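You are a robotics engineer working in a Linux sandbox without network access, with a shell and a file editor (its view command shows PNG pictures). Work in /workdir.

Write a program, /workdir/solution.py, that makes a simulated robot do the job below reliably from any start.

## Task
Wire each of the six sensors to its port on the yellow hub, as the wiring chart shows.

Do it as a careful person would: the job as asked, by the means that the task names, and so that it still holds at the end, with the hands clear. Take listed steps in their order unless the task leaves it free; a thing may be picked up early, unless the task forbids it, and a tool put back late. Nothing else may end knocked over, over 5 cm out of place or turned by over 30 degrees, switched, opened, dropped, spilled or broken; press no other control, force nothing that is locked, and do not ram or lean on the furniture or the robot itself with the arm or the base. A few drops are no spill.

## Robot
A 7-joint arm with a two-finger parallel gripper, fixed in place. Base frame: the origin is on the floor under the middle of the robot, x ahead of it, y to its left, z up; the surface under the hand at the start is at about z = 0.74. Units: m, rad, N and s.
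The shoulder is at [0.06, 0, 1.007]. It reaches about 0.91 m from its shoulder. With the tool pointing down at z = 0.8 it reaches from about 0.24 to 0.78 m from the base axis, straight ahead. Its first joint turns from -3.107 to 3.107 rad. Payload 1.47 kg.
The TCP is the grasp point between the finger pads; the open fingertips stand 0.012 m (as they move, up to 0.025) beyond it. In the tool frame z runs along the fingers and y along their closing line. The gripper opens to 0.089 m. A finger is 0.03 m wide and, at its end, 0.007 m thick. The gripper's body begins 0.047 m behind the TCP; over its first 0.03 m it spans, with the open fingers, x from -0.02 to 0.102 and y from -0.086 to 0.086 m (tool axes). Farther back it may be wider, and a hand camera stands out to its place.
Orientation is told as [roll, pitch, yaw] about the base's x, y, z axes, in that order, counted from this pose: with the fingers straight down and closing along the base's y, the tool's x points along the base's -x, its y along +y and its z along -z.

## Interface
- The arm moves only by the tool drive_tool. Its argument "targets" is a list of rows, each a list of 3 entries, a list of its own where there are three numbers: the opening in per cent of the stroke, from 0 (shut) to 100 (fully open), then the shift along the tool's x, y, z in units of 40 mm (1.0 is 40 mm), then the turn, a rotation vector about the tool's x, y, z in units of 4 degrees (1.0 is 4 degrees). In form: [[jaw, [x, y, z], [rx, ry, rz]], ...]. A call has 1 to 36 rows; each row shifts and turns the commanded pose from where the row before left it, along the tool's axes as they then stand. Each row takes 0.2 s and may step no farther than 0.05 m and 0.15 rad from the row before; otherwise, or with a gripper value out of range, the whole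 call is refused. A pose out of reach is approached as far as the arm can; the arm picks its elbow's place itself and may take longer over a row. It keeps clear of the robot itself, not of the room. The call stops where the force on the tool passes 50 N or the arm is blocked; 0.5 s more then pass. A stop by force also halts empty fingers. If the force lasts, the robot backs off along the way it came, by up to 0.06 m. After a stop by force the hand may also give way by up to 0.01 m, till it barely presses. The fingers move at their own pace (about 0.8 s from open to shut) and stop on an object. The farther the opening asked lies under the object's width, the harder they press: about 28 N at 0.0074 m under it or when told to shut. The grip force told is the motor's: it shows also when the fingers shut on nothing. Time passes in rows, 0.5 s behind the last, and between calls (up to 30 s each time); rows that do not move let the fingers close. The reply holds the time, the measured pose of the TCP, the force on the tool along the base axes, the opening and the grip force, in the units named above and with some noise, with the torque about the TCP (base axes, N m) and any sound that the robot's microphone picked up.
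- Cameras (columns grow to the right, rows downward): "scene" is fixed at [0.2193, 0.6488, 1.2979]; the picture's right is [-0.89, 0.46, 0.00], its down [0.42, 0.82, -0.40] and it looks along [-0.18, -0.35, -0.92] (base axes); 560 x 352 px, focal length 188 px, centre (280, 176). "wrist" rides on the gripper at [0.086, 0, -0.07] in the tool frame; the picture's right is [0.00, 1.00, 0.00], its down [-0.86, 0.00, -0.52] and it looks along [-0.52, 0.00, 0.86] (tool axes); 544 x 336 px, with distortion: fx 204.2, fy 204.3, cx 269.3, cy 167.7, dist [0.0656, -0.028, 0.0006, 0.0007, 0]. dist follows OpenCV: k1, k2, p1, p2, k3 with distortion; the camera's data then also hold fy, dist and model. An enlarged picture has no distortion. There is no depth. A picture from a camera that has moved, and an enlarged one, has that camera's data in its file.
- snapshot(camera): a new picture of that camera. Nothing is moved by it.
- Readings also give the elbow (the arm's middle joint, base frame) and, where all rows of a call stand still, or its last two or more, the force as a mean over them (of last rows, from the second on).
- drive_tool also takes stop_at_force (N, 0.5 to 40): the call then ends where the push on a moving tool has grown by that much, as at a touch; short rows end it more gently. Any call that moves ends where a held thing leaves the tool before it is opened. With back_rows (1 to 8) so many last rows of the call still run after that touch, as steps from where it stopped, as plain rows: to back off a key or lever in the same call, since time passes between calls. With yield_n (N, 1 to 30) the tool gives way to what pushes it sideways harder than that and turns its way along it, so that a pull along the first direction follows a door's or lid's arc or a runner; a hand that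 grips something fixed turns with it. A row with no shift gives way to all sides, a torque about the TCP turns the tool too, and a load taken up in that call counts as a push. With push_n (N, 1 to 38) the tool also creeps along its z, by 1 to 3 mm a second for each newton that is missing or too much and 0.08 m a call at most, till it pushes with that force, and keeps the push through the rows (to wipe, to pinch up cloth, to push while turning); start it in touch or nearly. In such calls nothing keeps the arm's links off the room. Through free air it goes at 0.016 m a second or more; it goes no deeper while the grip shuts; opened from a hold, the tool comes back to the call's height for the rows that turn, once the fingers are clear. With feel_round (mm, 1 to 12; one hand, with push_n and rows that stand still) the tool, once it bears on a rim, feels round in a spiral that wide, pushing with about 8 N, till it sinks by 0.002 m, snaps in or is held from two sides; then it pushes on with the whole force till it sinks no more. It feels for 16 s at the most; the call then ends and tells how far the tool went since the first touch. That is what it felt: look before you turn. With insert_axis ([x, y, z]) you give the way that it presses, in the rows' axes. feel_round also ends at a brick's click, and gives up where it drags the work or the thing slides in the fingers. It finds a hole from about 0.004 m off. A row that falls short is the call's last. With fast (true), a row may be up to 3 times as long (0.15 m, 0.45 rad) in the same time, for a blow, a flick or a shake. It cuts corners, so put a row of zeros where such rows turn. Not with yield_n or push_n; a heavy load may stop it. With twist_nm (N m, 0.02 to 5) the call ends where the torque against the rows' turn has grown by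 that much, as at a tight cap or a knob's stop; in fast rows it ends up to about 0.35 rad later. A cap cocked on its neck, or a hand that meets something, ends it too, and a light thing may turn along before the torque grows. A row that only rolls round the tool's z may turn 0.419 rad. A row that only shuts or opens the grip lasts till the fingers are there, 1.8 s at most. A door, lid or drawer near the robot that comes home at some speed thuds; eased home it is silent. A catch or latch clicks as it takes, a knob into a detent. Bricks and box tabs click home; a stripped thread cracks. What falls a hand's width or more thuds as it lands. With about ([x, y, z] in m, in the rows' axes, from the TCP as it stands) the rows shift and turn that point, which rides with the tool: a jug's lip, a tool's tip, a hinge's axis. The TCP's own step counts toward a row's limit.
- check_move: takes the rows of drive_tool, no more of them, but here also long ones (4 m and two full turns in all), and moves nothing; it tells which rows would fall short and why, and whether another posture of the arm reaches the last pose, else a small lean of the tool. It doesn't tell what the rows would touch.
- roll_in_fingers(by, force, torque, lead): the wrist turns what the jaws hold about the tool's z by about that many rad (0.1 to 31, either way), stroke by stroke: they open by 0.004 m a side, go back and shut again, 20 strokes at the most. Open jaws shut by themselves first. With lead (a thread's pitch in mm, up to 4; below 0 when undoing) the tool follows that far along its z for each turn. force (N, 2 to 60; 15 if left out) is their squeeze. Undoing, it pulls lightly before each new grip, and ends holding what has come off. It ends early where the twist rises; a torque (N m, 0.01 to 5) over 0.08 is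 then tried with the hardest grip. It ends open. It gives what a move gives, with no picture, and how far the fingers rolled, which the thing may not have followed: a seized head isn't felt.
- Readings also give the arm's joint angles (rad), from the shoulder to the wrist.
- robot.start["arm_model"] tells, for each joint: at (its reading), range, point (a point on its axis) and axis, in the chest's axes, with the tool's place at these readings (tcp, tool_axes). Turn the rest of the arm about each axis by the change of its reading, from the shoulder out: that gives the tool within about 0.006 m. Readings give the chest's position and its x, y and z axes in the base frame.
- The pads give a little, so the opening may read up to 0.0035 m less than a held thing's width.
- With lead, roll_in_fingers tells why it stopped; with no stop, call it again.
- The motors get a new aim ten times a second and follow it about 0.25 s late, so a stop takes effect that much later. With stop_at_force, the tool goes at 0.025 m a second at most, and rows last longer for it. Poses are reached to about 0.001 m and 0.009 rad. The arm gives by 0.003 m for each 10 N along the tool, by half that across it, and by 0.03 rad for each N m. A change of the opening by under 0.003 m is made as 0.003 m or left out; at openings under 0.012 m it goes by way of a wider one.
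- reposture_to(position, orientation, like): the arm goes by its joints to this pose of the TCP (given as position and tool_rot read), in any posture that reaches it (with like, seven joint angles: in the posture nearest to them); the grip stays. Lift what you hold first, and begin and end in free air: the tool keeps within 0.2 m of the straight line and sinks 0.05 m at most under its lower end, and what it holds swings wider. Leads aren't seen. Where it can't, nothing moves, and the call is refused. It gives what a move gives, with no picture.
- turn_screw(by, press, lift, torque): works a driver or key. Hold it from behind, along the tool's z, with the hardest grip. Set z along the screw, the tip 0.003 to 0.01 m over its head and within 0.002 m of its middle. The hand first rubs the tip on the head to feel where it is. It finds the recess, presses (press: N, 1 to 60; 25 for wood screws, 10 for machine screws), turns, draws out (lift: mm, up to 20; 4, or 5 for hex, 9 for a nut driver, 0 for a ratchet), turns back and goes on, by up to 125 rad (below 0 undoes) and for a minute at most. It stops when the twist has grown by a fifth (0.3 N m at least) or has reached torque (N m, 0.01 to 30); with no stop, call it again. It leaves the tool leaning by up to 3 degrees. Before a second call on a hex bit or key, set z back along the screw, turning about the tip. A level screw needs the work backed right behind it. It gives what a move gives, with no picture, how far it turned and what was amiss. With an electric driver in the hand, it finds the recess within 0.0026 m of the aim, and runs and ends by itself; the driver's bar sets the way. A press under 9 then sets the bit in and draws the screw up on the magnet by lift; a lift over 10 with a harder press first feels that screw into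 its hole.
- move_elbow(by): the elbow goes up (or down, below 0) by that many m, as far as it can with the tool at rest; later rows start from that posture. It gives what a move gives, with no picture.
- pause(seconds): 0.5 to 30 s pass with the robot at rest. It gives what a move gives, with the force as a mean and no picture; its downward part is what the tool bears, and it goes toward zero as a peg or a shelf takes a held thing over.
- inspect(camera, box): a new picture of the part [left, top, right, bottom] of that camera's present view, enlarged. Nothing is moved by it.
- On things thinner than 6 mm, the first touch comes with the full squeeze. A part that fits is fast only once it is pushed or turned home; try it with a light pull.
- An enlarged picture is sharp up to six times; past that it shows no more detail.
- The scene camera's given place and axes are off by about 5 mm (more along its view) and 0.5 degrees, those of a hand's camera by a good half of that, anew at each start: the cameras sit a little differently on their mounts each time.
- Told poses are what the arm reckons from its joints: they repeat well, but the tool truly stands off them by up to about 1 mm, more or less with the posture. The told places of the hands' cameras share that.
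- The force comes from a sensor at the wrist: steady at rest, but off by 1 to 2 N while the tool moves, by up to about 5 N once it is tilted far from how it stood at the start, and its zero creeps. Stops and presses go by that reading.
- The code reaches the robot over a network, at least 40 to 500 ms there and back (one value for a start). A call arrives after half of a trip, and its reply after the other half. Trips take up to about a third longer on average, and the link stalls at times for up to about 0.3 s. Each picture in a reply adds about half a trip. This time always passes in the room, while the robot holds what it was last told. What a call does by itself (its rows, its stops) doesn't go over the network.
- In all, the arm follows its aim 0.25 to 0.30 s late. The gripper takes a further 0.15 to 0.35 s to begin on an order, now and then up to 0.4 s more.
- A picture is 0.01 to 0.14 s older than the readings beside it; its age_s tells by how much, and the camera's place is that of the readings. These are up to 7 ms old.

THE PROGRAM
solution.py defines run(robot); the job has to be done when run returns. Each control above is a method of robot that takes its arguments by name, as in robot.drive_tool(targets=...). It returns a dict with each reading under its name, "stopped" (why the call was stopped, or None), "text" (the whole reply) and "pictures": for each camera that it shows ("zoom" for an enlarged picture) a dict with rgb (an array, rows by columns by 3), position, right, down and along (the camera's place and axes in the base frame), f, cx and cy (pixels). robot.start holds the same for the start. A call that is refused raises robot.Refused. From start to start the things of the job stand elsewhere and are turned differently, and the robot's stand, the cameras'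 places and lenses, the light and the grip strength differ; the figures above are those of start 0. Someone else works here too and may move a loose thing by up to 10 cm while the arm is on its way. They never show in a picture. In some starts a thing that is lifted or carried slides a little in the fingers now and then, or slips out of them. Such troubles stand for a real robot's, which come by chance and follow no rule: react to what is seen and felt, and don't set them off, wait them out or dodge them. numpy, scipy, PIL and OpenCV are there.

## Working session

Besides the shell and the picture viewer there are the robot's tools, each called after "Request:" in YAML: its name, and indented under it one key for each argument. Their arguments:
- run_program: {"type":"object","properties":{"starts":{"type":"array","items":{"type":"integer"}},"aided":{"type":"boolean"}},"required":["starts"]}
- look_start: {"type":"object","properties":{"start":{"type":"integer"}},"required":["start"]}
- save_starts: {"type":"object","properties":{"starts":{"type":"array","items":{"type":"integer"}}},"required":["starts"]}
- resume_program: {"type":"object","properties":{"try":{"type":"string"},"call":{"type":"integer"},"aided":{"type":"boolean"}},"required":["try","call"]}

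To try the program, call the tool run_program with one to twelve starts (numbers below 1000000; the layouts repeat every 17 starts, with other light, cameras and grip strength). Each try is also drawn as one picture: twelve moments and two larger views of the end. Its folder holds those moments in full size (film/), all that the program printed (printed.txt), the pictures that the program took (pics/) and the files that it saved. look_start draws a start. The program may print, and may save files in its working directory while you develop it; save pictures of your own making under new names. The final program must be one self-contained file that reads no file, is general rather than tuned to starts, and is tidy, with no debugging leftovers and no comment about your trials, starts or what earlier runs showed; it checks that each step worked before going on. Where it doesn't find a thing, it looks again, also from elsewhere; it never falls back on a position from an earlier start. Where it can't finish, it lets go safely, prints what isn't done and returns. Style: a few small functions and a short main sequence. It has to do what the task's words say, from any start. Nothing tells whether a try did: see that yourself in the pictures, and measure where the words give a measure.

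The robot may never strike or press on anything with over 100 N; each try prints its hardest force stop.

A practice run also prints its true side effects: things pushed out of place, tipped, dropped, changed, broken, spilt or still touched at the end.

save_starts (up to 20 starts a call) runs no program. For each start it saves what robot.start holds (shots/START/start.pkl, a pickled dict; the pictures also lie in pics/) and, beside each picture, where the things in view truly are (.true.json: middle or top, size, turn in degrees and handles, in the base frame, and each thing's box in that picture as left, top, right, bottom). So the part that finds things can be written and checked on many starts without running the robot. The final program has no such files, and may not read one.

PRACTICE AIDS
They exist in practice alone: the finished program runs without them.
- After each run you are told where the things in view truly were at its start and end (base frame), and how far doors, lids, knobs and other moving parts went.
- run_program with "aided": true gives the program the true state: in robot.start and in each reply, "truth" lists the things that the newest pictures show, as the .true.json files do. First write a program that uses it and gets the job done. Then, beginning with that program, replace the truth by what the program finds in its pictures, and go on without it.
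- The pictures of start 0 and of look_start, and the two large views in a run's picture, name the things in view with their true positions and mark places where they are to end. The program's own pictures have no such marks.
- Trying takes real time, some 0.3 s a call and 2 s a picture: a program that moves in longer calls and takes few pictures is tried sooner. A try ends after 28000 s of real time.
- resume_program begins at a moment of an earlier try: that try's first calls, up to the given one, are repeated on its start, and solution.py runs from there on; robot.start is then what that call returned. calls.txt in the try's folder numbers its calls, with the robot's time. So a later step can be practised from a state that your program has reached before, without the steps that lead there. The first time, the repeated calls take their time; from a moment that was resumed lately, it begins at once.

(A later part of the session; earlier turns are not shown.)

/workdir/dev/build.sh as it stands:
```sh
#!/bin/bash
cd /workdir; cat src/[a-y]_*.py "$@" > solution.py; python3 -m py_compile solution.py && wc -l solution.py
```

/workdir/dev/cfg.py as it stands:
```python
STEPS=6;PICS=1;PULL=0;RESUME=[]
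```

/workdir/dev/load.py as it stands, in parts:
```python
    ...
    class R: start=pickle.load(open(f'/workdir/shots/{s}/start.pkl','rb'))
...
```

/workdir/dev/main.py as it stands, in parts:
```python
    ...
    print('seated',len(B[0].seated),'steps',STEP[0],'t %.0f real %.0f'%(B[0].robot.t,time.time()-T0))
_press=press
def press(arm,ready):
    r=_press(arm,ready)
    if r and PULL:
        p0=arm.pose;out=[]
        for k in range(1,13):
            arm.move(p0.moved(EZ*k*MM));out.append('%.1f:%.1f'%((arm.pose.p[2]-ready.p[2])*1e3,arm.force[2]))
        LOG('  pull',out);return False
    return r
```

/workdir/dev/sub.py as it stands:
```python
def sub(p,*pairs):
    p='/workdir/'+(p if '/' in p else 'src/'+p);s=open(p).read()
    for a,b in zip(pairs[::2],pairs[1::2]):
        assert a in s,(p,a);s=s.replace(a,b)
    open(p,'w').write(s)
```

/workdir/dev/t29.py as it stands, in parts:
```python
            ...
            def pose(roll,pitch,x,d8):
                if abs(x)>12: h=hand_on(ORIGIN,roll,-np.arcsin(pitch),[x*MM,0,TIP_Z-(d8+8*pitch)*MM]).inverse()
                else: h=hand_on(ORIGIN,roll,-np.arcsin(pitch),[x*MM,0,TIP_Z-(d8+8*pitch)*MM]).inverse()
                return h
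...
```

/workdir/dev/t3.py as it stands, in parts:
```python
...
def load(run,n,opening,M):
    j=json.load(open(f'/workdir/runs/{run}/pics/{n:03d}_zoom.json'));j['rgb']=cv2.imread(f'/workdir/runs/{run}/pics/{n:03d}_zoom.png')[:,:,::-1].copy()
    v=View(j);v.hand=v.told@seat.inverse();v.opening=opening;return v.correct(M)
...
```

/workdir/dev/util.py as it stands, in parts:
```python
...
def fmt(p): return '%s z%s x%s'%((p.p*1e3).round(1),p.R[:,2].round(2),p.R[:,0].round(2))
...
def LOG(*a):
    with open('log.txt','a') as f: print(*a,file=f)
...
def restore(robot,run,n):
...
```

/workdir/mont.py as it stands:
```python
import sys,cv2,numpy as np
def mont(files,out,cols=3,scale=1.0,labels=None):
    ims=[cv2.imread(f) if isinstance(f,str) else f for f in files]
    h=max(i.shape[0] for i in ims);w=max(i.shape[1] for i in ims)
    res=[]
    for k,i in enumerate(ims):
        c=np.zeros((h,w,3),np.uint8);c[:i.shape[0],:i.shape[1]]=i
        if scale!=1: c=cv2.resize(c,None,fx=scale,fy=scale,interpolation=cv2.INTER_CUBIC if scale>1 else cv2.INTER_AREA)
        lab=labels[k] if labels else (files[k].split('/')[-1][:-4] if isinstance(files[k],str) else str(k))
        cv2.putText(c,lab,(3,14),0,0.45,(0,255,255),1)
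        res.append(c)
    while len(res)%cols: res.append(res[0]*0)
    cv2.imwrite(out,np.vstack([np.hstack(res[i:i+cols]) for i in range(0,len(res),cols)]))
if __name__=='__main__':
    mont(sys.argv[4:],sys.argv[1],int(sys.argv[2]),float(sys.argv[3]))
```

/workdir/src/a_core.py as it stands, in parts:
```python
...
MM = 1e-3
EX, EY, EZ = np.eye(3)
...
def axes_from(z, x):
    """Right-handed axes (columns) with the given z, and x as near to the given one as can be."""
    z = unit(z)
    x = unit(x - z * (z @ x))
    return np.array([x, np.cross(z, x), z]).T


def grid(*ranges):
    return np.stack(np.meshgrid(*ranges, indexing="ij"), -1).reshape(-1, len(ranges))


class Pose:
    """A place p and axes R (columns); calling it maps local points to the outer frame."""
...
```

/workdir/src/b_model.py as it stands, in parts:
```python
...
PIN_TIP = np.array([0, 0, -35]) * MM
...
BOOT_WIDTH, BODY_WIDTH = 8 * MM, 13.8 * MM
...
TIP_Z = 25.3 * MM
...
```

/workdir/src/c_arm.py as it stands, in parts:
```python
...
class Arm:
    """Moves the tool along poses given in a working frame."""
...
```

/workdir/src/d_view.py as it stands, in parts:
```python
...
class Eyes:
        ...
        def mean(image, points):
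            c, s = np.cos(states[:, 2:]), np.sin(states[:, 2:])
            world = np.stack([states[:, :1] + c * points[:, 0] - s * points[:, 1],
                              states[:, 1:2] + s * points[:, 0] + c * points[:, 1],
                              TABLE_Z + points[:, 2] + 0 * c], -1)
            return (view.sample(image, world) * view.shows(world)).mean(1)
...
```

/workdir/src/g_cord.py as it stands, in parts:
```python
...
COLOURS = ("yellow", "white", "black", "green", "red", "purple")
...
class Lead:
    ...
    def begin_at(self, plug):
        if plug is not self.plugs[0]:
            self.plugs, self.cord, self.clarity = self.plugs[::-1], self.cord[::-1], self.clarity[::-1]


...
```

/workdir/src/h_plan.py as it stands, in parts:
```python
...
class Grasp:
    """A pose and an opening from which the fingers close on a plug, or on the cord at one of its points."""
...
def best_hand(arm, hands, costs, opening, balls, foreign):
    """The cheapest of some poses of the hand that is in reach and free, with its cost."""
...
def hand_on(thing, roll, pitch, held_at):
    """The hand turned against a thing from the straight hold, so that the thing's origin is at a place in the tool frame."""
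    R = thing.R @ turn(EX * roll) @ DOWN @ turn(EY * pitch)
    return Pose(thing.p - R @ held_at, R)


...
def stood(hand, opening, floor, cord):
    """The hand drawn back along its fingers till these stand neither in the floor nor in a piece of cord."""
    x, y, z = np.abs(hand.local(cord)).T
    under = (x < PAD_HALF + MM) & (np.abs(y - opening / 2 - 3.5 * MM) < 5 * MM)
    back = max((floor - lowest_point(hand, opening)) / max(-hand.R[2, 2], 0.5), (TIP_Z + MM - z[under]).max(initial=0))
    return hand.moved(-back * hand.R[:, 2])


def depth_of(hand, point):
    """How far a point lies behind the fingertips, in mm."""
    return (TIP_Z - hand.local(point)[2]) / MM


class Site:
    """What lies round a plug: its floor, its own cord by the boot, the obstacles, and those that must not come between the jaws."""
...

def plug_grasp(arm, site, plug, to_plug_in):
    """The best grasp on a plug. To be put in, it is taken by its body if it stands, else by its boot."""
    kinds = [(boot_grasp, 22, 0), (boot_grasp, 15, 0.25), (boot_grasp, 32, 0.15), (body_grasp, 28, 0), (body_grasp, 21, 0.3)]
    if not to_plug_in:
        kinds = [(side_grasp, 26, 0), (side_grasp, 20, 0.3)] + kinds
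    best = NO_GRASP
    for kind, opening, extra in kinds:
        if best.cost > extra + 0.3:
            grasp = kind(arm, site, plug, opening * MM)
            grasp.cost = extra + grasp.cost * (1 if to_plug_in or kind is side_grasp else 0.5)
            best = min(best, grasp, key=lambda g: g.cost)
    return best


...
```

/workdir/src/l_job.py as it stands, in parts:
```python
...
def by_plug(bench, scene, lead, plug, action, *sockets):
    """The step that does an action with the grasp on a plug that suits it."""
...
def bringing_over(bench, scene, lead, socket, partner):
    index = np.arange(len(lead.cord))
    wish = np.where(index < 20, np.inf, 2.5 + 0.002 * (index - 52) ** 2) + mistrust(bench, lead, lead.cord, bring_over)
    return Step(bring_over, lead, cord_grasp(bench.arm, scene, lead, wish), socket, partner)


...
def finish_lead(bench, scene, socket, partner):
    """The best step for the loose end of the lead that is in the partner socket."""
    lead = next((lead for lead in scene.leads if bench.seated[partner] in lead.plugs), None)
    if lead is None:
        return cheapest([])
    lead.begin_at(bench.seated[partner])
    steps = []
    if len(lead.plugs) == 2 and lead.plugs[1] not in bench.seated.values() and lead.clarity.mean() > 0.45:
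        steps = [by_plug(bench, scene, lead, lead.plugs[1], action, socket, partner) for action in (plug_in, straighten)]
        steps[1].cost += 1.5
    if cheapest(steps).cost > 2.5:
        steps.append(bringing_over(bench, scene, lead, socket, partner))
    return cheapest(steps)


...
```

```bash
cd /workdir && cat src/b_model.py src/c_arm.py; cat dev/util.py dev/lg.sh dev/show.py
```

```text
# ---------------------------------------------------------------- shapes of the things
# Board frame: on the table under the hub's middle and under the row of sockets;
# x points from the sockets to the parking strip, z up.

TABLE_Z = 0.74
TOP = 46 * MM
STRIP_TOP = 20.5 * MM
PORTS = np.array([[0, y, 46] for y in (92.5, 55.5, 18.5, -18.5, -55.5, -92.5)]) * MM
SENSORS = np.array([[0, y, 46] for y in (275, 215, 155, -155, -215, -275)]) * MM
SOCKETS = np.vstack([PORTS, SENSORS])
HOLES = np.array([[75, side * y, 20.5] for side in (-1, 1) for y in (23, 77, 123, 177, 223, 277)]) * MM
RING_RADIUS, BORE_RADIUS, HOLE_RADIUS = 8.65 * MM, 3.1 * MM, 7.65 * MM
HOLE_DEPTH = 17 * MM
BLOCKS = np.array([[[-50, -115, -9], [20, 115, 46]],
                   [[-45, 128, -9], [20, 302, 46]],
                   [[-45, -302, -9], [20, -128, 46]],
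                   [[-70, -315, -9], [30, 315, 5]],
                   [[63, -293, -9], [87, 293, 20.5]]]) * MM
FITTINGS = np.array([[[-80, 128, -9], [-45, 302, 44]],
                     [[-82, -302, -9], [-45, -128, 40]],
                     [[-30, -334, -9], [-10, 334, 6]],
                     [[65, -312, -9], [85, 312, 6]]]) * MM
TABLE = np.array([[[-2, -2, -1], [2, 2, 0]]], float)
SOLIDS = np.vstack([BLOCKS, FITTINGS, TABLE])
# Room taken by the chart's stand, a second stand and a box.
FURNITURE = np.array([[[275, -240, 0], [500, 240, 500]],
                      [[220, 370, 0], [500, 800, 400]],
                      [[-110, 505, 0], [60, 800, 100]]]) * MM

# Plug frame: where the axes of the body and the boot meet; z away from the pin, x along the boot.
# Each part is (axis, outline as [place along the axis, radius]).
BODY = (2, np.array([[-15, 6.0], [-13, 6.9], [5.3, 6.9], [7.5, 5.9]]) * MM)
BOOT = (0, np.array([[0, 5.95], [11, 5.95], [14.5, 4.95], [17.5, 4.05], [20, 3.0]]) * MM)
COLLAR = (2, np.array([[-26.3, 6.0], [-25.3, 6.9], [-15.7, 6.9], [-15, 6.3]]) * MM)
PIN = (2, np.array([[-35, 1.2], [-33, 2.7], [-26, 2.7]]) * MM)
PARTS = (BODY, BOOT, COLLAR, PIN)
PIN_TIP = np.array([0, 0, -35]) * MM
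BOOT_END = np.array([20, 0, 0]) * MM
BOOT_WIDTH, BODY_WIDTH = 8 * MM, 13.8 * MM
HOME = -9 * MM
CORD_RADIUS = 2 * MM
CORD_LENGTH = 0.325

# Tool frame.
TIP_Z = 25.3 * MM
PAD_HALF = 15.5 * MM
FULL_OPENING = 0.089
WRIST_CAMERA = np.array([0.086, 0, -0.07])


def finger_boxes(opening):
    """Plates, backings and knuckles of both fingers, in the tool frame."""
    drop = 13.0 * max(0.0, (opening - 0.025) / 0.064) ** 1.9
    half = opening / MM / 2
    right = np.array([[[-15.5, half, -15], [15.5, half + 7, 25.3]],
                      [[-8.5, half + 7, -15], [8.5, half + 14, 17]],
                      [[-14, half + 2, -48], [14, half + 17, -15]],
                      [[-8, half + 17, -48], [8, half + 33, -27]]]) - [0, 0, drop]
    left = right[:, ::-1] * [0, -1, 0] + right * [1, 0, 1]
    return np.vstack([right, left]) * MM


def hand_boxes(opening):
    """The whole hand with its camera, in the tool frame."""
    link = 57 + opening / MM / 3
    fixed = np.array([[[-8, -link, -65], [8, link, -37]],
                      [[-25, -51, -80], [25, 51, -47]],
                      [[-38, -52, -210], [38, 52, -80]],
                      [[-60, -19, -122], [-30, 19, -78]],
                      [[30, -22, -135], [112, 22, -60]]]) * MM
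    return np.vstack([finger_boxes(opening), fixed])


# ---------------------------------------------------------------- the arm

class Setback(Exception):
    """A step did not work; the scene has to be looked at anew."""


class Kinematics:
    """Joint model of the arm, used to keep to poses that it reaches with its elbow up."""

    FREE = [0, 1, 3, 4, 5, 6]

    def __init__(self, start):
        model, chest = start["arm_model"], np.array(start["chest position"])
        self.at = np.array(model["at"])
        self.points = np.array(model["point"]) + chest
        self.axes = unit(model["axis"])
        self.tool = Pose(model["tcp"] + chest, Rotation.from_matrix(np.array(model["tool_axes"]).T).as_matrix())

    def forward(self, joints):
        R, t, points, axes = np.eye(3), np.zeros(3), [], []
        for point, axis, angle in zip(self.points, self.axes, joints - self.at):
            points.append(R @ point + t)
            axes.append(R @ axis)
            Q = turn(axis * angle)
            t, R = t + R @ (point - Q @ point), R @ Q
        return Pose(t, R) @ self.tool, np.array(points), np.array(axes)

    def solve(self, goal, joints):
        joints = np.array(joints, float)
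        for _ in range(30):
            pose, points, axes = self.forward(joints)
            error = np.r_[goal.p - pose.p, 0.3 * cv2.Rodrigues(goal.R @ pose.R.T)[0].ravel()]
            if norm(error) < 3e-4:
                return joints
            J = np.vstack([np.cross(axes, pose.p - points).T, 0.3 * axes.T])[:, self.FREE]
            step = J.T @ np.linalg.solve(J @ J.T + 1e-4 * np.eye(6), error)
            joints[self.FREE] += step * min(1, 0.5 / np.abs(step).max())
        return None

    def posture(self, goal):
        """Elbow-up joint angles for a pose, or None where there are no comfortable ones."""
        wrist = goal.p - 0.25 * goal.R[:, 2] - self.points[0]
        heading = np.arctan2(wrist[1], wrist[0])
        if norm(wrist) > 0.8:
            return None
        roll = wrap(heading - split_tilt(goal.R)[1] + np.pi)
        joints = self.solve(goal, [heading, 0.4, 0, 1.6, 0, 1.2, roll])
        if joints is None:
            return None
        joints[6] = wrap(joints[6])
        return joints if self.comfortable(joints) else None

    @staticmethod
    def comfortable(joints):
        return 0.6 < joints[3] < 3.0 and abs(joints[4]) < 2.2 and 0.15 < joints[5] < 2.7


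def split_tilt(R):
    """A tool orientation as a level turn vector (its lean) and a heading about the vertical."""
    lean = unit(np.cross(-EZ, R[:, 2])) * angle_between(-EZ, R[:, 2])
    upright = turn(-lean) @ R @ DOWN
    return lean, np.arctan2(upright[1, 0], upright[0, 0])


def join_tilt(lean, heading):
    return turn(lean) @ turn(EZ * heading) @ DOWN


def upright(place, height, R):
    """The hand with its fingers straight down at a height over a place, heading as some axes do."""
    return Pose([place[0], place[1], height], join_tilt(np.zeros(3), split_tilt(R)[1]))


class Arm:
    """Moves the tool along poses given in a working frame."""

    def __init__(self, robot):
        self.robot, self.frame = robot, ORIGIN
        self.model = Kinematics(robot.start)
        self.note(robot.start)
        self.jaw = min(self.opening, FULL_OPENING)

    def note(self, reply):
        self.reply = reply
        self.told = Pose(reply["position"], Rotation.from_euler("xyz", reply["tool_rot"]).as_matrix() @ DOWN)
        self.joints = np.array(reply["joint angles"])
        self.opening = reply["opening"]
        self.force = np.array(reply["ft_force"])
        return reply

    @property
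    def pose(self):
        return self.frame.inverse() @ self.told

    def posture(self, pose):
        return self.model.posture(self.frame @ pose)

    def reaches(self, *poses):
        return all(self.posture(pose) is not None for pose in poses)

    def within_reach(self, pose):
        """The pose, or the nearest one at its height that the arm reaches."""
        outward = unit((pose.p - self.frame.local(self.model.points[0])) * [1, 1, 0])
        shifts = sorted(np.arange(-0.3, 0.2, 0.02), key=abs)
        return next((near for near in (pose.moved(shift * outward) for shift in shifts) if self.reaches(near)), pose)

    def rows(self, poses, step):
        rows, last, jaw = [], self.pose, 100 * self.jaw / FULL_OPENING
        for pose in poses:
            spin, shift = turn_vector(last.R.T @ pose.R), pose.p - last.p
            count = int(max(1, np.ceil(norm(shift) / step), np.ceil(norm(spin) / 0.145)))
            for k in range(count):
                R = last.R @ turn(spin * k / count)
                rows.append([jaw, (shift @ R / count / 0.04).tolist(), (spin / count / np.radians(4)).tolist()])
            last = pose
        return rows

    def drive(self, rows, **options):
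        """Run rows; True if they all ran."""
        for k in range(0, len(rows), 36):
            if self.note(self.robot.drive_tool(targets=rows[k:k + 36], **options))["stopped"]:
                return False
        return True

    def move(self, *poses, step=0.045, **options):
        return self.drive(self.rows(poses, step), **options)

    def shift(self, vector, **options):
        return self.move(self.pose.moved(vector), **options)

    def grip(self, opening):
        self.jaw = float(np.clip(opening, 0, FULL_OPENING))
        self.move(self.pose)

    def route(self, *goals):
        """Poses from here through the goals that turn the way round that the last joint allows."""
        poses, start, roll = [], self.pose, self.joints[6]
        for goal in goals:
            (lean0, heading0), (lean1, heading1) = split_tilt(start.R), split_tilt(goal.R)
            sweep, end = wrap(heading1 - heading0), self.posture(goal)
            if end is not None and (abs(sweep) > 0.1 or norm((goal.p - start.p)[:2]) > 0.08):
                sweep += 2 * np.pi * np.round((roll - end[6] - sweep) / (2 * np.pi))
            count = int(max(1, np.ceil(np.hypot(sweep, norm(lean1 - lean0)) / 0.135), np.ceil(norm(goal.p - start.p) / 0.045)))
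            poses += [Pose(start.p + (goal.p - start.p) * s, join_tilt(lean0 + (lean1 - lean0) * s, heading0 + sweep * s))
                      for s in np.arange(1, count + 1) / count]
            start, roll = goal, roll - sweep + (0 if end is None else wrap(end[6] - roll + sweep))
        return poses

    def travel(self, goal, height, **options):
        """Go to a pose by way of the given height."""
        goals = [pose.moved(EZ * (height - pose.p[2])) for pose in (self.pose, goal) if pose.p[2] < height - MM]
        return self.move(*self.route(*goals, goal), **options)

    def raise_elbow(self):
        if abs(self.joints[2]) > 0.45:
            self.note(self.robot.move_elbow(by=0.2))


import pickle, time, os
np.set_printoptions(precision=4,suppress=True,linewidth=170)
P=lambda q:(q.p,q.R)
def pack(v): return (dict(rgb=v.rgb,f=v.f,cx=v.centre[0],cy=v.centre[1],position=v.told.p,right=v.told.R[:,0],down=v.told.R[:,1],along=v.told.R[:,2]),P(v.told_hand),v.opening)
def fmt(p): return '%s z%s x%s'%((p.p*1e3).round(1),p.R[:,2].round(2),p.R[:,0].round(2))
class Counted:
    def __init__(s,robot,n=0,start=None): s.r=robot;s.n=n;s.start=start or robot.start;s.t=0;s.Refused=robot.Refused
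    def __getattr__(s,k):
        f=getattr(s.r,k)
        def g(**kw):
            s.n+=1;r=f(**kw);s.t=r.get('t',s.t)
            if r.get('stopped') or 'heard' in r['text']: LOG('   call',s.n,(r.get('stopped') or '')[:40],[l for l in r['text'].split('\n') if 'heard' in l],np.round(r['ft_force'],1),'open %.4f'%r['opening'])
            return r
        return g
def LOG(*a):
    with open('log.txt','a') as f: print(*a,file=f)
def save(bench,scene=None):
    d=dict(start=bench.robot.start,frame=P(bench.arm.frame),mount=P(bench.eyes.mount),white=bench.white,wiring=bench.wiring,seated={k:P(v) for k,v in bench.seated.items()},t=bench.robot.t,jaw=bench.arm.jaw,tried=bench.tried)
    if scene is not None:
        d.update(views=[pack(v) for v in scene.views],plugs=[P(p) for p in scene.plugs],leads=[(l.colour,[scene.plugs.index(p) for p in l.plugs],l.cord,l.clarity) for l in scene.leads])
        cv2.imwrite('sk%04d.png'%bench.robot.n,sketch(scene.leads,scene.plugs))
    pickle.dump(d,open('st%04d.pkl'%bench.robot.n,'wb'))
def restore(robot,run,n):
    d=pickle.load(open('/workdir/runs/%s/st%04d.pkl'%(run,n),'rb'))
    bench=Bench(Counted(robot,n,d['start']) if robot else type('R',(),dict(start=d['start'])))
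    bench.arm.frame,bench.eyes.mount,bench.white,bench.wiring=Pose(*d['frame']),Pose(*d['mount']),d['white'],d['wiring']
    bench.seated={k:Pose(*v) for k,v in d['seated'].items()}
    if robot: bench.arm.note(robot.start)
    bench.arm.jaw=d['jaw'];scene=None;bench.tried=d.get('tried',[])
    if 'views' in d:
        plugs=[next((q for q in bench.seated.values() if norm(q.p-p[0])<1e-9),Pose(*p)) for p in d['plugs']]
        scene=Scene([View(p,Pose(*h),o).placed(bench.arm.frame,bench.eyes.mount) for p,h,o in d['views']],plugs,[Lead(c,[plugs[i] for i in I],cord,cl) for c,I,cord,cl in d['leads']])
    return bench,scene
def draw(view,plugs=(),cords=(),scale=1.0,pts=None):
    im=cv2.resize(view.rgb[:,:,::-1],None,fx=scale,fy=scale,interpolation=cv2.INTER_CUBIC)
    F=lambda P:np.round(((view.project(P)+.5)*scale-.5)*16).astype(np.int32)
    for k,p in enumerate(plugs):
        if not view.shows(p.p,-200): continue
        for part in PARTS: cv2.polylines(im,[cv2.convexHull(F(p(plug_skin((part,),0.001))))],True,(0,255,0),1,cv2.LINE_AA,4)
    for c in cords: cv2.polylines(im,[F(c)],False,(255,255,0),1,cv2.LINE_AA,4)
    if pts is not None:
        for q in F(pts): cv2.circle(im,tuple(q.tolist()),16,(255,0,255),-1,cv2.LINE_AA,4)
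    return im
PAL=[(0,220,255),(255,255,255),(0,0,0),(0,200,0),(0,0,220),(200,0,160)]
def sketch(leads,plugs,w=960,h=580):
    im=np.full((h,w,3),(150,120,100),np.uint8)
    F=lambda Q:np.c_[w/2-Q[:,1]*1000,300-Q[:,0]*1000].round().astype(np.int32)
    for lo,hi in BLOCKS[[3,0,1,2,4]]:
        a,b=F(np.array([lo,hi]));cv2.rectangle(im,a.tolist(),b.tolist(),(110,110,110) if hi[2]>.01 else (170,170,170),-1)
    for q in F(np.vstack([SOCKETS,HOLES])): cv2.circle(im,q.tolist(),6,(190,190,190),1)
    for p in plugs:
        for part in PARTS[::-1]: cv2.fillConvexPoly(im,cv2.convexHull(F(p(plug_skin((part,),.002)))),(0,130,255) if part is BODY or part is BOOT else (220,220,220))
    seg=sorted(((l.cord[k][2],k,l) for l in leads for k in range(len(l.cord)-1)),key=lambda t:t[0])
    for z,k,l in seg:
        a,b=F(l.cord[k:k+2]);cv2.line(im,a.tolist(),b.tolist(),PAL[l.colour],int(2+z/.025) if l.clarity[k]>.05 else 1)
    return im
SHOTS=[]
def shot(label,im):
    im=np.ascontiguousarray(cv2.resize(im,(480,300),interpolation=cv2.INTER_AREA));cv2.putText(im,label,(3,14),0,0.5,(0,255,255),1);SHOTS.append(im)
    L=SHOTS+[SHOTS[0]*0]*(-len(SHOTS)%4)
    cv2.imwrite('sheet.png',np.vstack([np.hstack(L[i:i+4]) for i in range(0,len(L),4)]))
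def scene_shot(bench,label,point=None,zoom=3):
    v=View(bench.robot.start['pictures']['scene']).placed(bench.arm.frame,ORIGIN)
    c=v.project(bench.arm.pose.p if point is None else point);h=np.array([280,176])/zoom;c=np.clip(c,h,np.array([560,352])-h)
    shot(label,bench.robot.inspect(camera='scene',box=np.r_[c-h,c+h].tolist())['pictures']['zoom']['rgb'][:,:,::-1])
def wrist_shot(bench,label,point,zoom=1.05,plugs=()):
    shot(label,draw(bench.eyes.look_at(point,zoom),plugs))
#!/bin/bash
for r in "$@"; do echo "#### $r"; grep -v '^wiring' /workdir/runs/$r/log.txt | sed 's/drive_tool //; s/: the force on the tool changed.*got//; s/tip moved/d/' | cut -c1-170; done
# usage: show.py run call x y [n] [size]  -> sketch + crops round a place
exec(open('/workdir/dev/load.py').read());_crop=crop;exec(open('/workdir/dev/util.py').read())
def panel(run,n,c,k=3,size=.13,out=380):
    b,sc=restore(None,run,n);c=np.array(c,float)
    ims=[cv2.resize(sketch(sc.leads,sc.plugs),(out*960//580,out),interpolation=cv2.INTER_AREA)]
    for v in views_of(sc.views,c,k): ims.append(crop(v,c,sc.plugs,[l.cord for l in sc.leads],size,out))
    ims+=[np.zeros((out,out,3),np.uint8)]*(k+1-len(ims))
    cv2.putText(ims[0],'%s %d'%(run,n),(3,14),0,.5,(0,255,255))
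    return np.hstack(ims)
if __name__=='__main__':
    rows=[]
    for a in sys.argv[1:]:
        a=a.split(',');rows.append(panel(a[0],int(a[1]),[float(a[2]),float(a[3]),.02],3,float(a[4]) if len(a)>4 else .13))
    cv2.imwrite('v/m.png',np.vstack(rows))
```

```bash
cd /workdir && cat > dev/t33.py <<'EOF'
exec(open('/workdir/dev/load.py').read());exec(open('/workdir/dev/util.py').read())
for a in sys.argv[1:]:
    a=a.split(',');run,n=a[:2];b,sc=restore(None,run,int(n))
    halves = [(a, b_) for pair in b.wiring for a, b_ in (pair, pair[::-1]) if b_ in b.seated and a not in b.seated]
    for s,p in halves:
        lead=next(l for l in sc.leads if b.seated[p] in l.plugs);lead.begin_at(b.seated[p])
        print(run,n,COLOURS[lead.colour],len(lead.plugs),'clar %.2f'%lead.clarity.mean(),'end',(lead.cord[-1]*1e3).round())
        if len(lead.plugs)==2:
            pl=lead.plugs[1];site=Site(sc,lead,pl);print('  ',fmt(pl),'hook %.2f'%site.hook,'floor',site.floor)
            for k,o in [(boot_grasp,22),(boot_grasp,15),(boot_grasp,32),(body_grasp,28),(side_grasp,26),(side_grasp,20)]:
                print('    ',k.__name__,o,'%.2f'%k(b.arm,site,pl,o*MM).cost,end=';')
            print()
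            for act in (plug_in,straighten): print('    ',act.__name__,'%.2f'%by_plug(b,sc,lead,pl,act,s,p).cost,end=';')
            print(' bring %.2f'%bringing_over(b,sc,lead,s,p).cost)
EOF
python3 dev/t33.py 026_start9,87 026_start9,293 026_start1,405 026_start2,97
```

```text
026_start9 87 black 2 clar 0.83 end [-138.  168.    3.]
   [-141.1  148.5    6.8] z[-0.99  0.14 -0.07] x[ 0.15  0.97 -0.2 ] hook 2.69 floor -0.0012349375809280342
     boot_grasp 22 inf;     boot_grasp 15 inf;     boot_grasp 32 inf;     body_grasp 28 inf;     side_grasp 26 inf;     side_grasp 20 inf;
     plug_in inf;     straighten inf; bring 2.67
026_start9 293 black 2 clar 0.84 end [-206.  150.    2.]
   [-197.4  128.3    7.7] z[-0.94 -0.34  0.05] x[-0.34  0.91 -0.24] hook 2.68 floor -0.0006598102836027613
     boot_grasp 22 inf;     boot_grasp 15 4.60;     boot_grasp 32 inf;     body_grasp 28 inf;     side_grasp 26 inf;     side_grasp 20 inf;
     plug_in 6.04;     straighten 2.55; bring 2.58
026_start1 405 red 2 clar 0.84 end [-122. -213.    4.]
   [-110.9 -196.1    7.6] z[ 0.84 -0.54 -0.03] x[-0.54 -0.83 -0.17] hook 2.22 floor -0.00010378700533659416
     boot_grasp 22 2.65;     boot_grasp 15 1.94;     boot_grasp 32 inf;     body_grasp 28 inf;     side_grasp 26 1.97;     side_grasp 20 1.27;
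     plug_in 2.92;     straighten 1.22; bring 2.62
026_start2 97 yellow 2 clar 0.40 end [-112.  144.    8.]
   [-92.8 140.8   6.4] z[-0.16 -0.98 -0.1 ] x[-0.99  0.15  0.06] hook 2.49 floor -0.0009062778538968383
     boot_grasp 22 0.37;     boot_grasp 15 0.40;     boot_grasp 32 0.37;     body_grasp 28 inf;     side_grasp 26 inf;     side_grasp 20 inf;
     plug_in 1.36;     straighten 0.19; bring 2.74
```

```bash
cd /workdir && python3 dev/show.py 026_start9,87,-0.141,0.15 026_start9,293,-0.197,0.128 026_start1,405,-0.111,-0.196 026_start2,97,-0.093,0.141 && python3 -c "
import cv2;im=cv2.imread('v/m.png');print(im.shape);cv2.imwrite('v/m.png',cv2.resize(im,None,fx=.75,fy=.75,interpolation=cv2.INTER_AREA))"
```

```text
(1520, 1768, 3)
```

View /workdir/v/m.png

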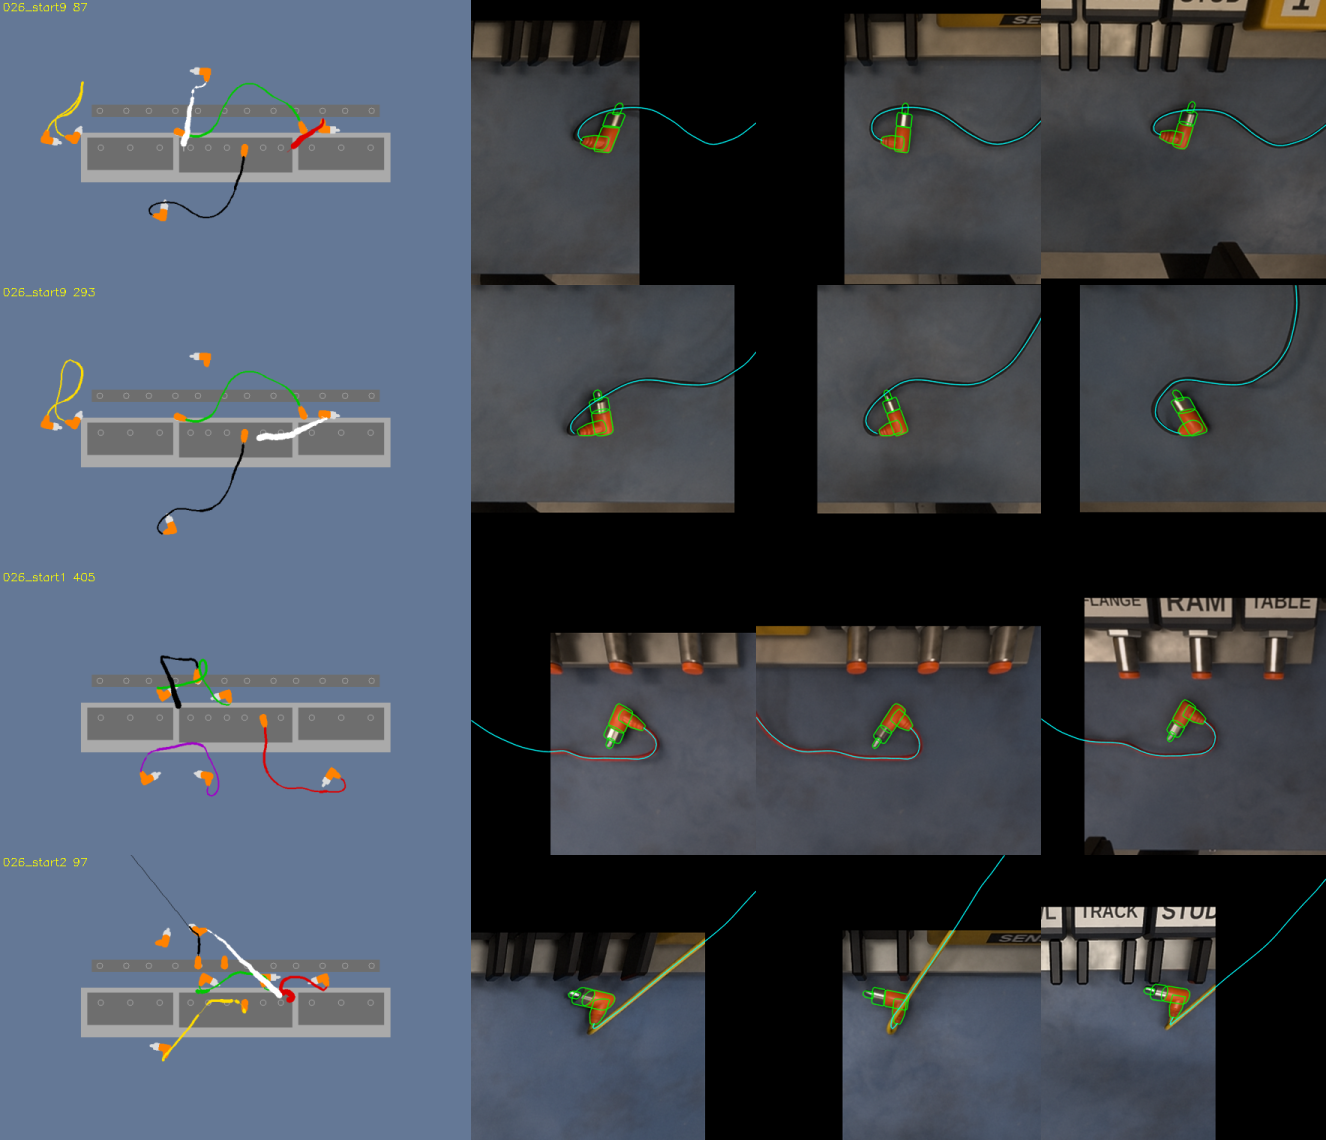

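```bash
cd /workdir && cat > /tmp/e.py <<'EOF'
exec(open('/workdir/dev/sub.py').read())
sub('src/h_plan.py','''def plug_grasp(arm, site, plug, to_plug_in):''','''def end_grasp(arm, site, plug, opening):
    """A grasp from the pin's tip to the cap of a lying plug, which keeps clear of a cord that is curled round it."""
    hands, costs = [], []
    for side, along in grid([1, -1], [0, 8, -8]) if abs(plug.R[2, 2]) < 0.25 else ():
        spot = Pose(plug(PIN_TIP + EZ * PLUG_LENGTH / 2), axes_from(EZ, side * np.cross(plug.R[:, 2], EZ)))
        hands.append(stood(hand_on(spot, 0, 0, [along * MM, 0, TIP_Z - 9 * MM]), opening, site.floor, site.cord))
        costs.append(0.02 * abs(along) + 0.1 * (1 - hands[-1].R[0, 0]) + max(0, 4 - depth_of(hands[-1], plug(PIN_TIP))))
    return Grasp(*best_hand(arm, hands, np.array(costs), opening, site.balls, site.balls[:0]), opening, PLUG_LENGTH - MM, plug)


def plug_grasp(arm, site, plug, to_plug_in):''',
'''        kinds = [(side_grasp, 26, 0), (side_grasp, 20, 0.3)] + kinds''','''        kinds = [(side_grasp, 26, 0), (side_grasp, 20, 0.3), (end_grasp, 52, 0.3)] + kinds''',
'''grasp.cost * (1 if to_plug_in or kind is side_grasp else 0.5)''','''grasp.cost * (1 if to_plug_in or kind in (side_grasp, end_grasp) else 0.5)''')
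sub('src/b_model.py','BOOT_WIDTH, BODY_WIDTH = 8 * MM, 13.8 * MM','BOOT_WIDTH, BODY_WIDTH, PLUG_LENGTH = 8 * MM, 13.8 * MM, 42.5 * MM')
sub('src/l_job.py','''lead.clarity.mean() > 0.45:
        steps''','''lead.clarity.mean() > 0.3:
        steps''',
'''        steps.append(bringing_over(bench, scene, lead, socket, partner))
''','''        steps.append(bringing_over(bench, scene, lead, socket, partner))
        steps[-1].cost += 2 * (len(steps) > 1 and lead.cord[-1, 0] < -0.1)
''')
EOF
python3 /tmp/e.py && cat dev/sub.py && python3 dev/t24.py 026_start9,87 026_start9,293 026_start1,405 026_start2,97; cat src/a_core.py | sed -n 1,103p | grep -n "def \|^[A-Z]"
```

```text
def sub(p,*pairs):
    p='/workdir/'+(p if '/' in p else 'src/'+p);s=open(p).read()
    for a,b in zip(pairs[::2],pairs[1::2]):
        assert a in s,(p,a);s=s.replace(a,b)
    open(p,'w').write(s)
026_start9 87 [3] straighten black (7, 3) 1.89 grasp 0.39 None w42 open 52 d12 5.6 slope 0.00 low 1.3 hook 2.7 roll 1.65 0.3s
026_start9 293 [3] straighten black (7, 3) 1.87 grasp 0.37 None w42 open 52 d12 6.9 slope 0.00 low 0.5 hook 2.7 roll 1.52 0.3s
026_start1 405 [4] straighten red (11, 4) 2.72 grasp 1.22 None w8 open 15 d12 3.0 slope -0.19 low -0.1 hook 2.2 roll 1.45 0.5s
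026_start2 97 [3] plug_in yellow (7, 3) 1.36 grasp 0.37 None w8 open 22 d12 7.9 slope -0.04 low -0.9 hook 2.5 roll 1.67 0.2s
10:MM = 1e-3
11:EX, EY, EZ = np.eye(3)
12:DOWN = np.diag([-1.0, 1.0, -1.0])
17:def unit(v):
22:def norm(v):
26:def turn(vector):
30:def turn_vector(matrix):
34:def wrap(angle):
38:def angle_between(a, b):
42:def axes_from(z, x):
49:def grid(*ranges):
56:    def __init__(self, p, R):
59:    def __call__(self, points):
62:    def __matmul__(self, other):
65:    def local(self, points):
68:    def inverse(self):
71:    def moved(self, shift):
74:    def turned(self, vector, about):
78:    def nudged(self, six):
82:ORIGIN = Pose(np.zeros(3), np.eye(3))
85:def box_distance(points, boxes):
94:def boxes_hide(eye, points, boxes):
```

```bash
cd /workdir && cat > /tmp/e.py <<'EOF'
s=open('/workdir/dev/main.py').read()
i=s.index('_press=press')
s=s[:i]+'''_press=press
def press(arm,ready):
    out=[];f0=[]
    def note(reply):
        r=Arm.note(arm,reply);f0.append(arm.force[2]);out.append('%.1f:%.0f'%((ready.p[2]-arm.pose.p[2])*1e3,arm.force[2]-f0[0]));return r
    arm.note=note
    try: r=_press(arm,ready)
    finally: del arm.note
    LOG('  press',r,' '.join(out));return r
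'''
open('/workdir/dev/main.py','w').write(s)
EOF
python3 /tmp/e.py; echo 'STEPS=22;PICS=1;RESUME=[]' > dev/cfg.py; dev/build.sh dev/util.py dev/main.py; df -h /workdir | tail -1; du -sh runs
```

```text
2150 solution.py
/dev/vda        252G  4.0G   78G   5% /
2.6G	runs
```

Request:
run_program:
  starts: [17,18,19,20,21,22]

```text
start 17: the program ran to its end; ended at 2240 s after 1441 calls; force stops 0; side effects: none; picture: runs/027_start17/film.png
truly, at the start (base frame, m): yellow sensor lead middle [0.243, 0.673, 0.77]; orange sensor plug middle [0.276, 0.726, 0.747], turned -86.0 degrees; orange sensor plug middle [0.171, 0.666, 0.746], turned 141.0 degrees; white sensor lead middle [0.253, 0.706, 0.791]; orange sensor plug middle [0.31, 0.605, 0.748], turned -123.0 degrees; orange sensor plug middle [0.238, 0.763, 0.746], turned 168.0 degrees; black sensor lead middle [0.538, 0.422, 0.761]; orange sensor plug middle [0.483, 0.426, 0.75], turned -132.0 degrees; orange sensor plug middle [0.547, 0.37, 0.749], turned 44.0 degrees; green sensor lead middle [0.684, 0.464, 0.751]; orange sensor plug middle [0.583, 0.482, 0.754], turned -119.0 degrees; orange sensor plug middle [0.618, 0.463, 0.747], turned 12.0 degrees; red sensor lead middle [0.65, 0.33, 0.759]; orange sensor plug middle [0.569, 0.395, 0.765], turned -45.0 degrees; orange sensor plug middle [0.655, 0.188, 0.749], turned -44.0 degrees; purple sensor lead middle [0.685, 0.365, 0.756]
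truly, at the end (base frame, m): yellow sensor lead middle [0.51, 0.256, 0.79]; orange sensor plug middle [0.613, 0.227, 0.798], turned 109.0 degrees; orange sensor plug middle [0.459, 0.38, 0.798], turned 140.0 degrees; white sensor lead middle [0.352, 0.226, 0.772]; orange sensor plug middle [0.284, 0.342, 0.746], turned -109.0 degrees; orange sensor plug middle [0.372, 0.179, 0.747], turned -41.0 degrees; black sensor lead middle [0.291, 0.451, 0.795]; orange sensor plug middle [0.357, 0.483, 0.799], turned 169.0 degrees; orange sensor plug middle [0.31, 0.529, 0.798], turned 138.0 degrees; green sensor lead middle [0.446, 0.311, 0.785]; orange sensor plug middle [0.407, 0.432, 0.798], turned 144.0 degrees; orange sensor plug middle [0.57, 0.27, 0.798], turned 108.0 degrees; red sensor lead middle [0.311, 0.448, 0.78]; orange sensor plug middle [0.432, 0.407, 0.798], turned 128.0 degrees; purple sensor lead middle [0.255, 0.495, 0.791]; orange sensor plug middle [0.378, 0.461, 0.799], turned 108.0 degrees
Looking again: the cord caught
Looking again: the cord caught
Looking again: the cord caught
Looking again: the plug has turned in the fingers
seated 10 steps 23 t 2239 real 3033

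start 18: the program ran to its end; ended at 1918 s after 1427 calls; force stops 1, the hardest at 50 N; side effects: none; picture: runs/027_start18/film.png
truly, at the start (base frame, m): yellow sensor lead middle [0.692, -0.153, 0.777]; orange sensor plug middle [0.687, -0.224, 0.75], turned 130.0 degrees; orange sensor plug middle [0.779, -0.175, 0.746], turned 111.0 degrees; white sensor lead middle [0.722, -0.215, 0.777]; orange sensor plug middle [0.717, -0.173, 0.748], turned -25.0 degrees; orange sensor plug middle [0.792, -0.256, 0.746], turned 111.0 degrees; black sensor lead middle [0.667, -0.345, 0.771]; orange sensor plug middle [0.573, -0.392, 0.765], turned -137.0 degrees; orange sensor plug middle [0.742, -0.231, 0.746], turned -145.0 degrees; green sensor lead middle [0.567, -0.383, 0.78]; orange sensor plug middle [0.507, -0.396, 0.749], turned -26.0 degrees; orange sensor plug middle [0.597, -0.329, 0.749], turned 169.0 degrees; red sensor lead middle [0.357, -0.672, 0.754]; orange sensor plug middle [0.359, -0.74, 0.746], turned 46.0 degrees; orange sensor plug middle [0.335, -0.704, 0.749], turned -50.0 degrees; purple sensor lead middle [0.284, -0.68, 0.753]
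truly, at the end (base frame, m): yellow sensor lead middle [0.558, -0.321, 0.826]; orange sensor plug middle [0.608, -0.278, 0.797], turned 57.0 degrees; orange sensor plug middle [0.452, -0.398, 0.799], turned -53.0 degrees; white sensor lead middle [0.725, -0.215, 0.777]; orange sensor plug middle [0.717, -0.174, 0.749], turned -24.0 degrees; orange sensor plug middle [0.795, -0.259, 0.746], turned 107.0 degrees; black sensor lead middle [0.667, -0.345, 0.771]; orange sensor plug middle [0.573, -0.392, 0.765], turned -137.0 degrees; orange sensor plug middle [0.742, -0.231, 0.746], turned -145.0 degrees; green sensor lead middle [0.567, -0.384, 0.779]; orange sensor plug middle [0.507, -0.396, 0.749], turned -27.0 degrees; orange sensor plug middle [0.595, -0.33, 0.748], turned 171.0 degrees; red sensor lead middle [0.206, -0.491, 0.752]; orange sensor plug middle [0.224, -0.486, 0.746], turned 32.0 degrees; purple sensor lead middle [0.514, -0.204, 0.782]; orange sensor plug middle [0.501, -0.343, 0.8], turned -19.0 degrees
Looking again: the plug is not well in the hand
Looking again: the cord caught
Looking again: the plug has turned in the fingers
Looking again: the cord caught
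Looking again: the cord caught
Looking again: the cord caught
Looking again: the cord caught
Looking again: the thing slipped out
Looking again: the cord is not where it was
Looking again: the cord caught
Looking again: the cord caught
Looking again: the cord caught
Looking again: the cord caught
Looking again: the cord caught
Looking again: the cord caught
Looking again: the cord caught
Looking again: the cord caught
Looking again: the cord caught
Looking again: the cord caught
seated 1 steps 23 t 1917 real 2087

start 19: the program ran to its end; ended at 2644 s after 1504 calls; force stops 0; side effects: none; picture: runs/027_start19/film.png
truly, at the start (base frame, m): yellow sensor lead middle [0.6, 0.337, 0.758]; orange sensor plug middle [0.594, 0.221, 0.757], turned 153.0 degrees; orange sensor plug middle [0.604, 0.468, 0.748], turned -52.0 degrees; white sensor lead middle [0.739, 0.227, 0.755]; orange sensor plug middle [0.684, 0.248, 0.749], turned 35.0 degrees; orange sensor plug middle [0.7, 0.179, 0.753], turned -180.0 degrees; black sensor lead middle [0.717, 0.148, 0.753]; orange sensor plug middle [0.632, 0.176, 0.765], turned -93.0 degrees; orange sensor plug middle [0.632, 0.123, 0.765], turned -90.0 degrees; green sensor lead middle [0.605, 0.095, 0.773]; orange sensor plug middle [0.596, 0.03, 0.749], turned -175.0 degrees; orange sensor plug middle [0.59, 0.154, 0.749], turned 153.0 degrees; red sensor lead middle [0.583, -0.051, 0.77]; orange sensor plug middle [0.598, -0.125, 0.749], turned -11.0 degrees; orange sensor plug middle [0.591, -0.071, 0.749], turned 22.0 degrees; purple sensor lead middle [0.634, -0.242, 0.788]
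truly, at the end (base frame, m): yellow sensor lead middle [0.487, -0.076, 0.807]; orange sensor plug middle [0.544, 0.041, 0.799], turned 118.0 degrees; orange sensor plug middle [0.544, -0.173, 0.798], turned 66.0 degrees; white sensor lead middle [0.493, 0.199, 0.778]; orange sensor plug middle [0.543, 0.083, 0.798], turned 79.0 degrees; orange sensor plug middle [0.544, 0.311, 0.798], turned 116.0 degrees; black sensor lead middle [0.681, 0.187, 0.761]; orange sensor plug middle [0.599, 0.188, 0.755], turned -64.0 degrees; orange sensor plug middle [0.61, 0.131, 0.756], turned -78.0 degrees; green sensor lead middle [0.606, 0.095, 0.773]; orange sensor plug middle [0.596, 0.03, 0.749], turned -177.0 degrees; red sensor lead middle [0.503, 0.309, 0.798]; orange sensor plug middle [0.545, 0.161, 0.799], turned 43.0 degrees; orange sensor plug middle [0.544, 0.376, 0.798], turned 80.0 degrees; purple sensor lead middle [0.481, 0.001, 0.784]; orange sensor plug middle [0.544, 0.115, 0.799], turned 121.0 degrees
Looking again: the plug has turned in the fingers
Looking again: the cord caught
Looking again: the cord caught
Looking again: the cord is not where it was
Looking again: the fingers met something
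Looking again: the cord caught
seated 8 steps 23 t 2643 real 3087

start 20: the program ran to its end; ended at 2342 s after 1573 calls; force stops 0; side effects: none; picture: runs/027_start20/film.png
truly, at the start (base frame, m): yellow sensor lead middle [0.324, 0.601, 0.762]; orange sensor plug middle [0.35, 0.691, 0.747], turned 92.0 degrees; orange sensor plug middle [0.215, 0.637, 0.747], turned 91.0 degrees; white sensor lead middle [0.43, 0.569, 0.759]; orange sensor plug middle [0.376, 0.53, 0.749], turned 61.0 degrees; orange sensor plug middle [0.466, 0.498, 0.765], turned -45.0 degrees; black sensor lead middle [0.436, 0.439, 0.814]; orange sensor plug middle [0.415, 0.495, 0.748], turned 64.0 degrees; orange sensor plug middle [0.47, 0.447, 0.749], turned 43.0 degrees; green sensor lead middle [0.697, 0.461, 0.755]; orange sensor plug middle [0.65, 0.431, 0.747], turned 11.0 degrees; orange sensor plug middle [0.674, 0.38, 0.752], turned 59.0 degrees; red sensor lead middle [0.778, 0.346, 0.744]; orange sensor plug middle [0.729, 0.341, 0.747], turned -148.0 degrees; purple sensor lead middle [0.689, 0.321, 0.759]; orange sensor plug middle [0.544, 0.367, 0.751], turned -135.0 degrees
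truly, at the end (base frame, m): yellow sensor lead middle [0.534, 0.26, 0.804]; orange sensor plug middle [0.641, 0.2, 0.798], turned 108.0 degrees; orange sensor plug middle [0.477, 0.361, 0.799], turned 141.0 degrees; white sensor lead middle [0.332, 0.44, 0.792]; orange sensor plug middle [0.276, 0.439, 0.748], turned -79.0 degrees; orange sensor plug middle [0.449, 0.391, 0.798], turned 101.0 degrees; black sensor lead middle [0.386, 0.385, 0.819]; orange sensor plug middle [0.341, 0.499, 0.798], turned 166.0 degrees; orange sensor plug middle [0.503, 0.337, 0.798], turned 125.0 degrees; green sensor lead middle [0.565, 0.188, 0.793]; orange sensor plug middle [0.683, 0.157, 0.798], turned 108.0 degrees; orange sensor plug middle [0.53, 0.31, 0.799], turned 140.0 degrees; red sensor lead middle [0.778, 0.346, 0.744]; orange sensor plug middle [0.729, 0.341, 0.747], turned -148.0 degrees; orange sensor plug middle [0.751, 0.296, 0.746], turned -169.0 degrees; purple sensor lead middle [0.689, 0.322, 0.758]
Looking again: the cord is not where it was
Looking again: the thing slipped out
Looking again: the cord is not where it was
Looking again: the plug did not click in
Looking again: the cord caught
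Looking again: the cord caught
Looking again: the cord caught
Looking again: the cord caught
Looking again: the cord caught
Looking again: the cord is not where it was
seated 7 steps 23 t 2341 real 2870

start 21: the program ran to its end; ended at 2204 s after 1327 calls; force stops 0; side effects: none; picture: runs/027_start21/film.png
truly, at the start (base frame, m): yellow sensor lead middle [0.399, 0.7, 0.76]; orange sensor plug middle [0.341, 0.626, 0.764], turned 53.0 degrees; orange sensor plug middle [0.391, 0.759, 0.746], turned 15.0 degrees; white sensor lead middle [0.409, 0.653, 0.759]; orange sensor plug middle [0.383, 0.588, 0.761], turned -127.0 degrees; orange sensor plug middle [0.333, 0.74, 0.748], turned 59.0 degrees; black sensor lead middle [0.572, 0.56, 0.75]; orange sensor plug middle [0.576, 0.546, 0.747], turned -146.0 degrees; orange sensor plug middle [0.629, 0.515, 0.749], turned -28.0 degrees; green sensor lead middle [0.534, 0.485, 0.768]; orange sensor plug middle [0.526, 0.461, 0.75], turned 45.0 degrees; orange sensor plug middle [0.48, 0.5, 0.76], turned 150.0 degrees; red sensor lead middle [0.717, 0.296, 0.76]; orange sensor plug middle [0.64, 0.395, 0.765], turned -46.0 degrees; orange sensor plug middle [0.738, 0.202, 0.746], turned -58.0 degrees; purple sensor lead middle [0.731, 0.363, 0.762]
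truly, at the end (base frame, m): yellow sensor lead middle [0.399, 0.7, 0.76]; orange sensor plug middle [0.341, 0.626, 0.764], turned 53.0 degrees; orange sensor plug middle [0.391, 0.759, 0.746], turned 15.0 degrees; white sensor lead middle [0.409, 0.653, 0.759]; orange sensor plug middle [0.383, 0.588, 0.761], turned -127.0 degrees; orange sensor plug middle [0.333, 0.74, 0.748], turned 59.0 degrees; black sensor lead middle [0.619, 0.254, 0.805]; orange sensor plug middle [0.539, 0.38, 0.8], turned -142.0 degrees; orange sensor plug middle [0.623, 0.125, 0.749], turned -77.0 degrees; green sensor lead middle [0.342, 0.496, 0.821]; orange sensor plug middle [0.299, 0.613, 0.798], turned 164.0 degrees; orange sensor plug middle [0.449, 0.464, 0.799], turned 85.0 degrees; red sensor lead middle [0.537, 0.303, 0.795]; orange sensor plug middle [0.481, 0.431, 0.799], turned 172.0 degrees; orange sensor plug middle [0.64, 0.269, 0.799], turned 114.0 degrees; purple sensor lead middle [0.383, 0.451, 0.801]
Looking again: the cord caught
Looking again: the plug is not well in the hand
Looking again: the fingers did not close on the thing
Looking again: the plug has turned in the fingers
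Looking again: the cord caught
Looking again: the plug has turned in the fingers
Looking again: the cord caught
seated 7 steps 23 t 2204 real 2650

start 22: the program ran to its end; ended at 2457 s after 1515 calls; force stops 0; side effects: black sensor lead a on the floor; black sensor lead b on the floor; picture: runs/027_start22/film.png
truly, at the start (base frame, m): yellow sensor lead middle [0.692, 0.275, 0.765]; orange sensor plug middle [0.759, 0.289, 0.746], turned 14.0 degrees; orange sensor plug middle [0.611, 0.284, 0.747], turned -168.0 degrees; white sensor lead middle [0.798, 0.102, 0.764]; orange sensor plug middle [0.755, 0.101, 0.747], turned 16.0 degrees; orange sensor plug middle [0.74, 0.037, 0.746], turned 104.0 degrees; black sensor lead middle [0.615, 0.02, 0.778]; orange sensor plug middle [0.639, -0.077, 0.762], turned 155.0 degrees; orange sensor plug middle [0.644, 0.183, 0.752], turned -125.0 degrees; green sensor lead middle [0.767, -0.101, 0.754]; orange sensor plug middle [0.681, -0.073, 0.765], turned -90.0 degrees; orange sensor plug middle [0.681, -0.127, 0.765], turned -90.0 degrees; red sensor lead middle [0.649, -0.138, 0.755]; orange sensor plug middle [0.642, -0.236, 0.757], turned 179.0 degrees; orange sensor plug middle [0.64, 0.006, 0.749], turned 18.0 degrees; purple sensor lead middle [0.645, -0.329, 0.772]
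truly, at the end (base frame, m): yellow sensor lead middle [0.564, -0.143, 0.792]; orange sensor plug middle [0.594, -0.033, 0.798], turned 100.0 degrees; orange sensor plug middle [0.594, -0.262, 0.798], turned 59.0 degrees; white sensor lead middle [0.536, 0.119, 0.805]; orange sensor plug middle [0.594, 0.009, 0.799], turned 57.0 degrees; orange sensor plug middle [0.594, 0.222, 0.798], turned 118.0 degrees; green sensor lead middle [0.551, 0.058, 0.795]; orange sensor plug middle [0.594, 0.162, 0.798], turned 118.0 degrees; orange sensor plug middle [0.594, -0.068, 0.798], turned 83.0 degrees; red sensor lead middle [0.51, 0.144, 0.784]; orange sensor plug middle [0.594, 0.045, 0.798], turned 64.0 degrees; orange sensor plug middle [0.486, 0.198, 0.75], turned 167.0 degrees; purple sensor lead middle [0.529, -0.208, 0.799]; orange sensor plug middle [0.594, -0.108, 0.798], turned 109.0 degrees; orange sensor plug middle [0.594, -0.321, 0.798], turned 58.0 degrees; label middle [0.536, 0.52, 0.815], turned -90.0 degrees
Looking again: the fingers did not close on the thing
Looking again: the plug did not turn
Looking again: the plug has turned in the fingers
Looking again: the cord caught
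Looking again: nothing is seen that can be taken
Looking again: the cord is not where it was
Looking again: the plug did not turn
Looking again: the cord caught
seated 9 steps 23 t 2456 real 3229
```

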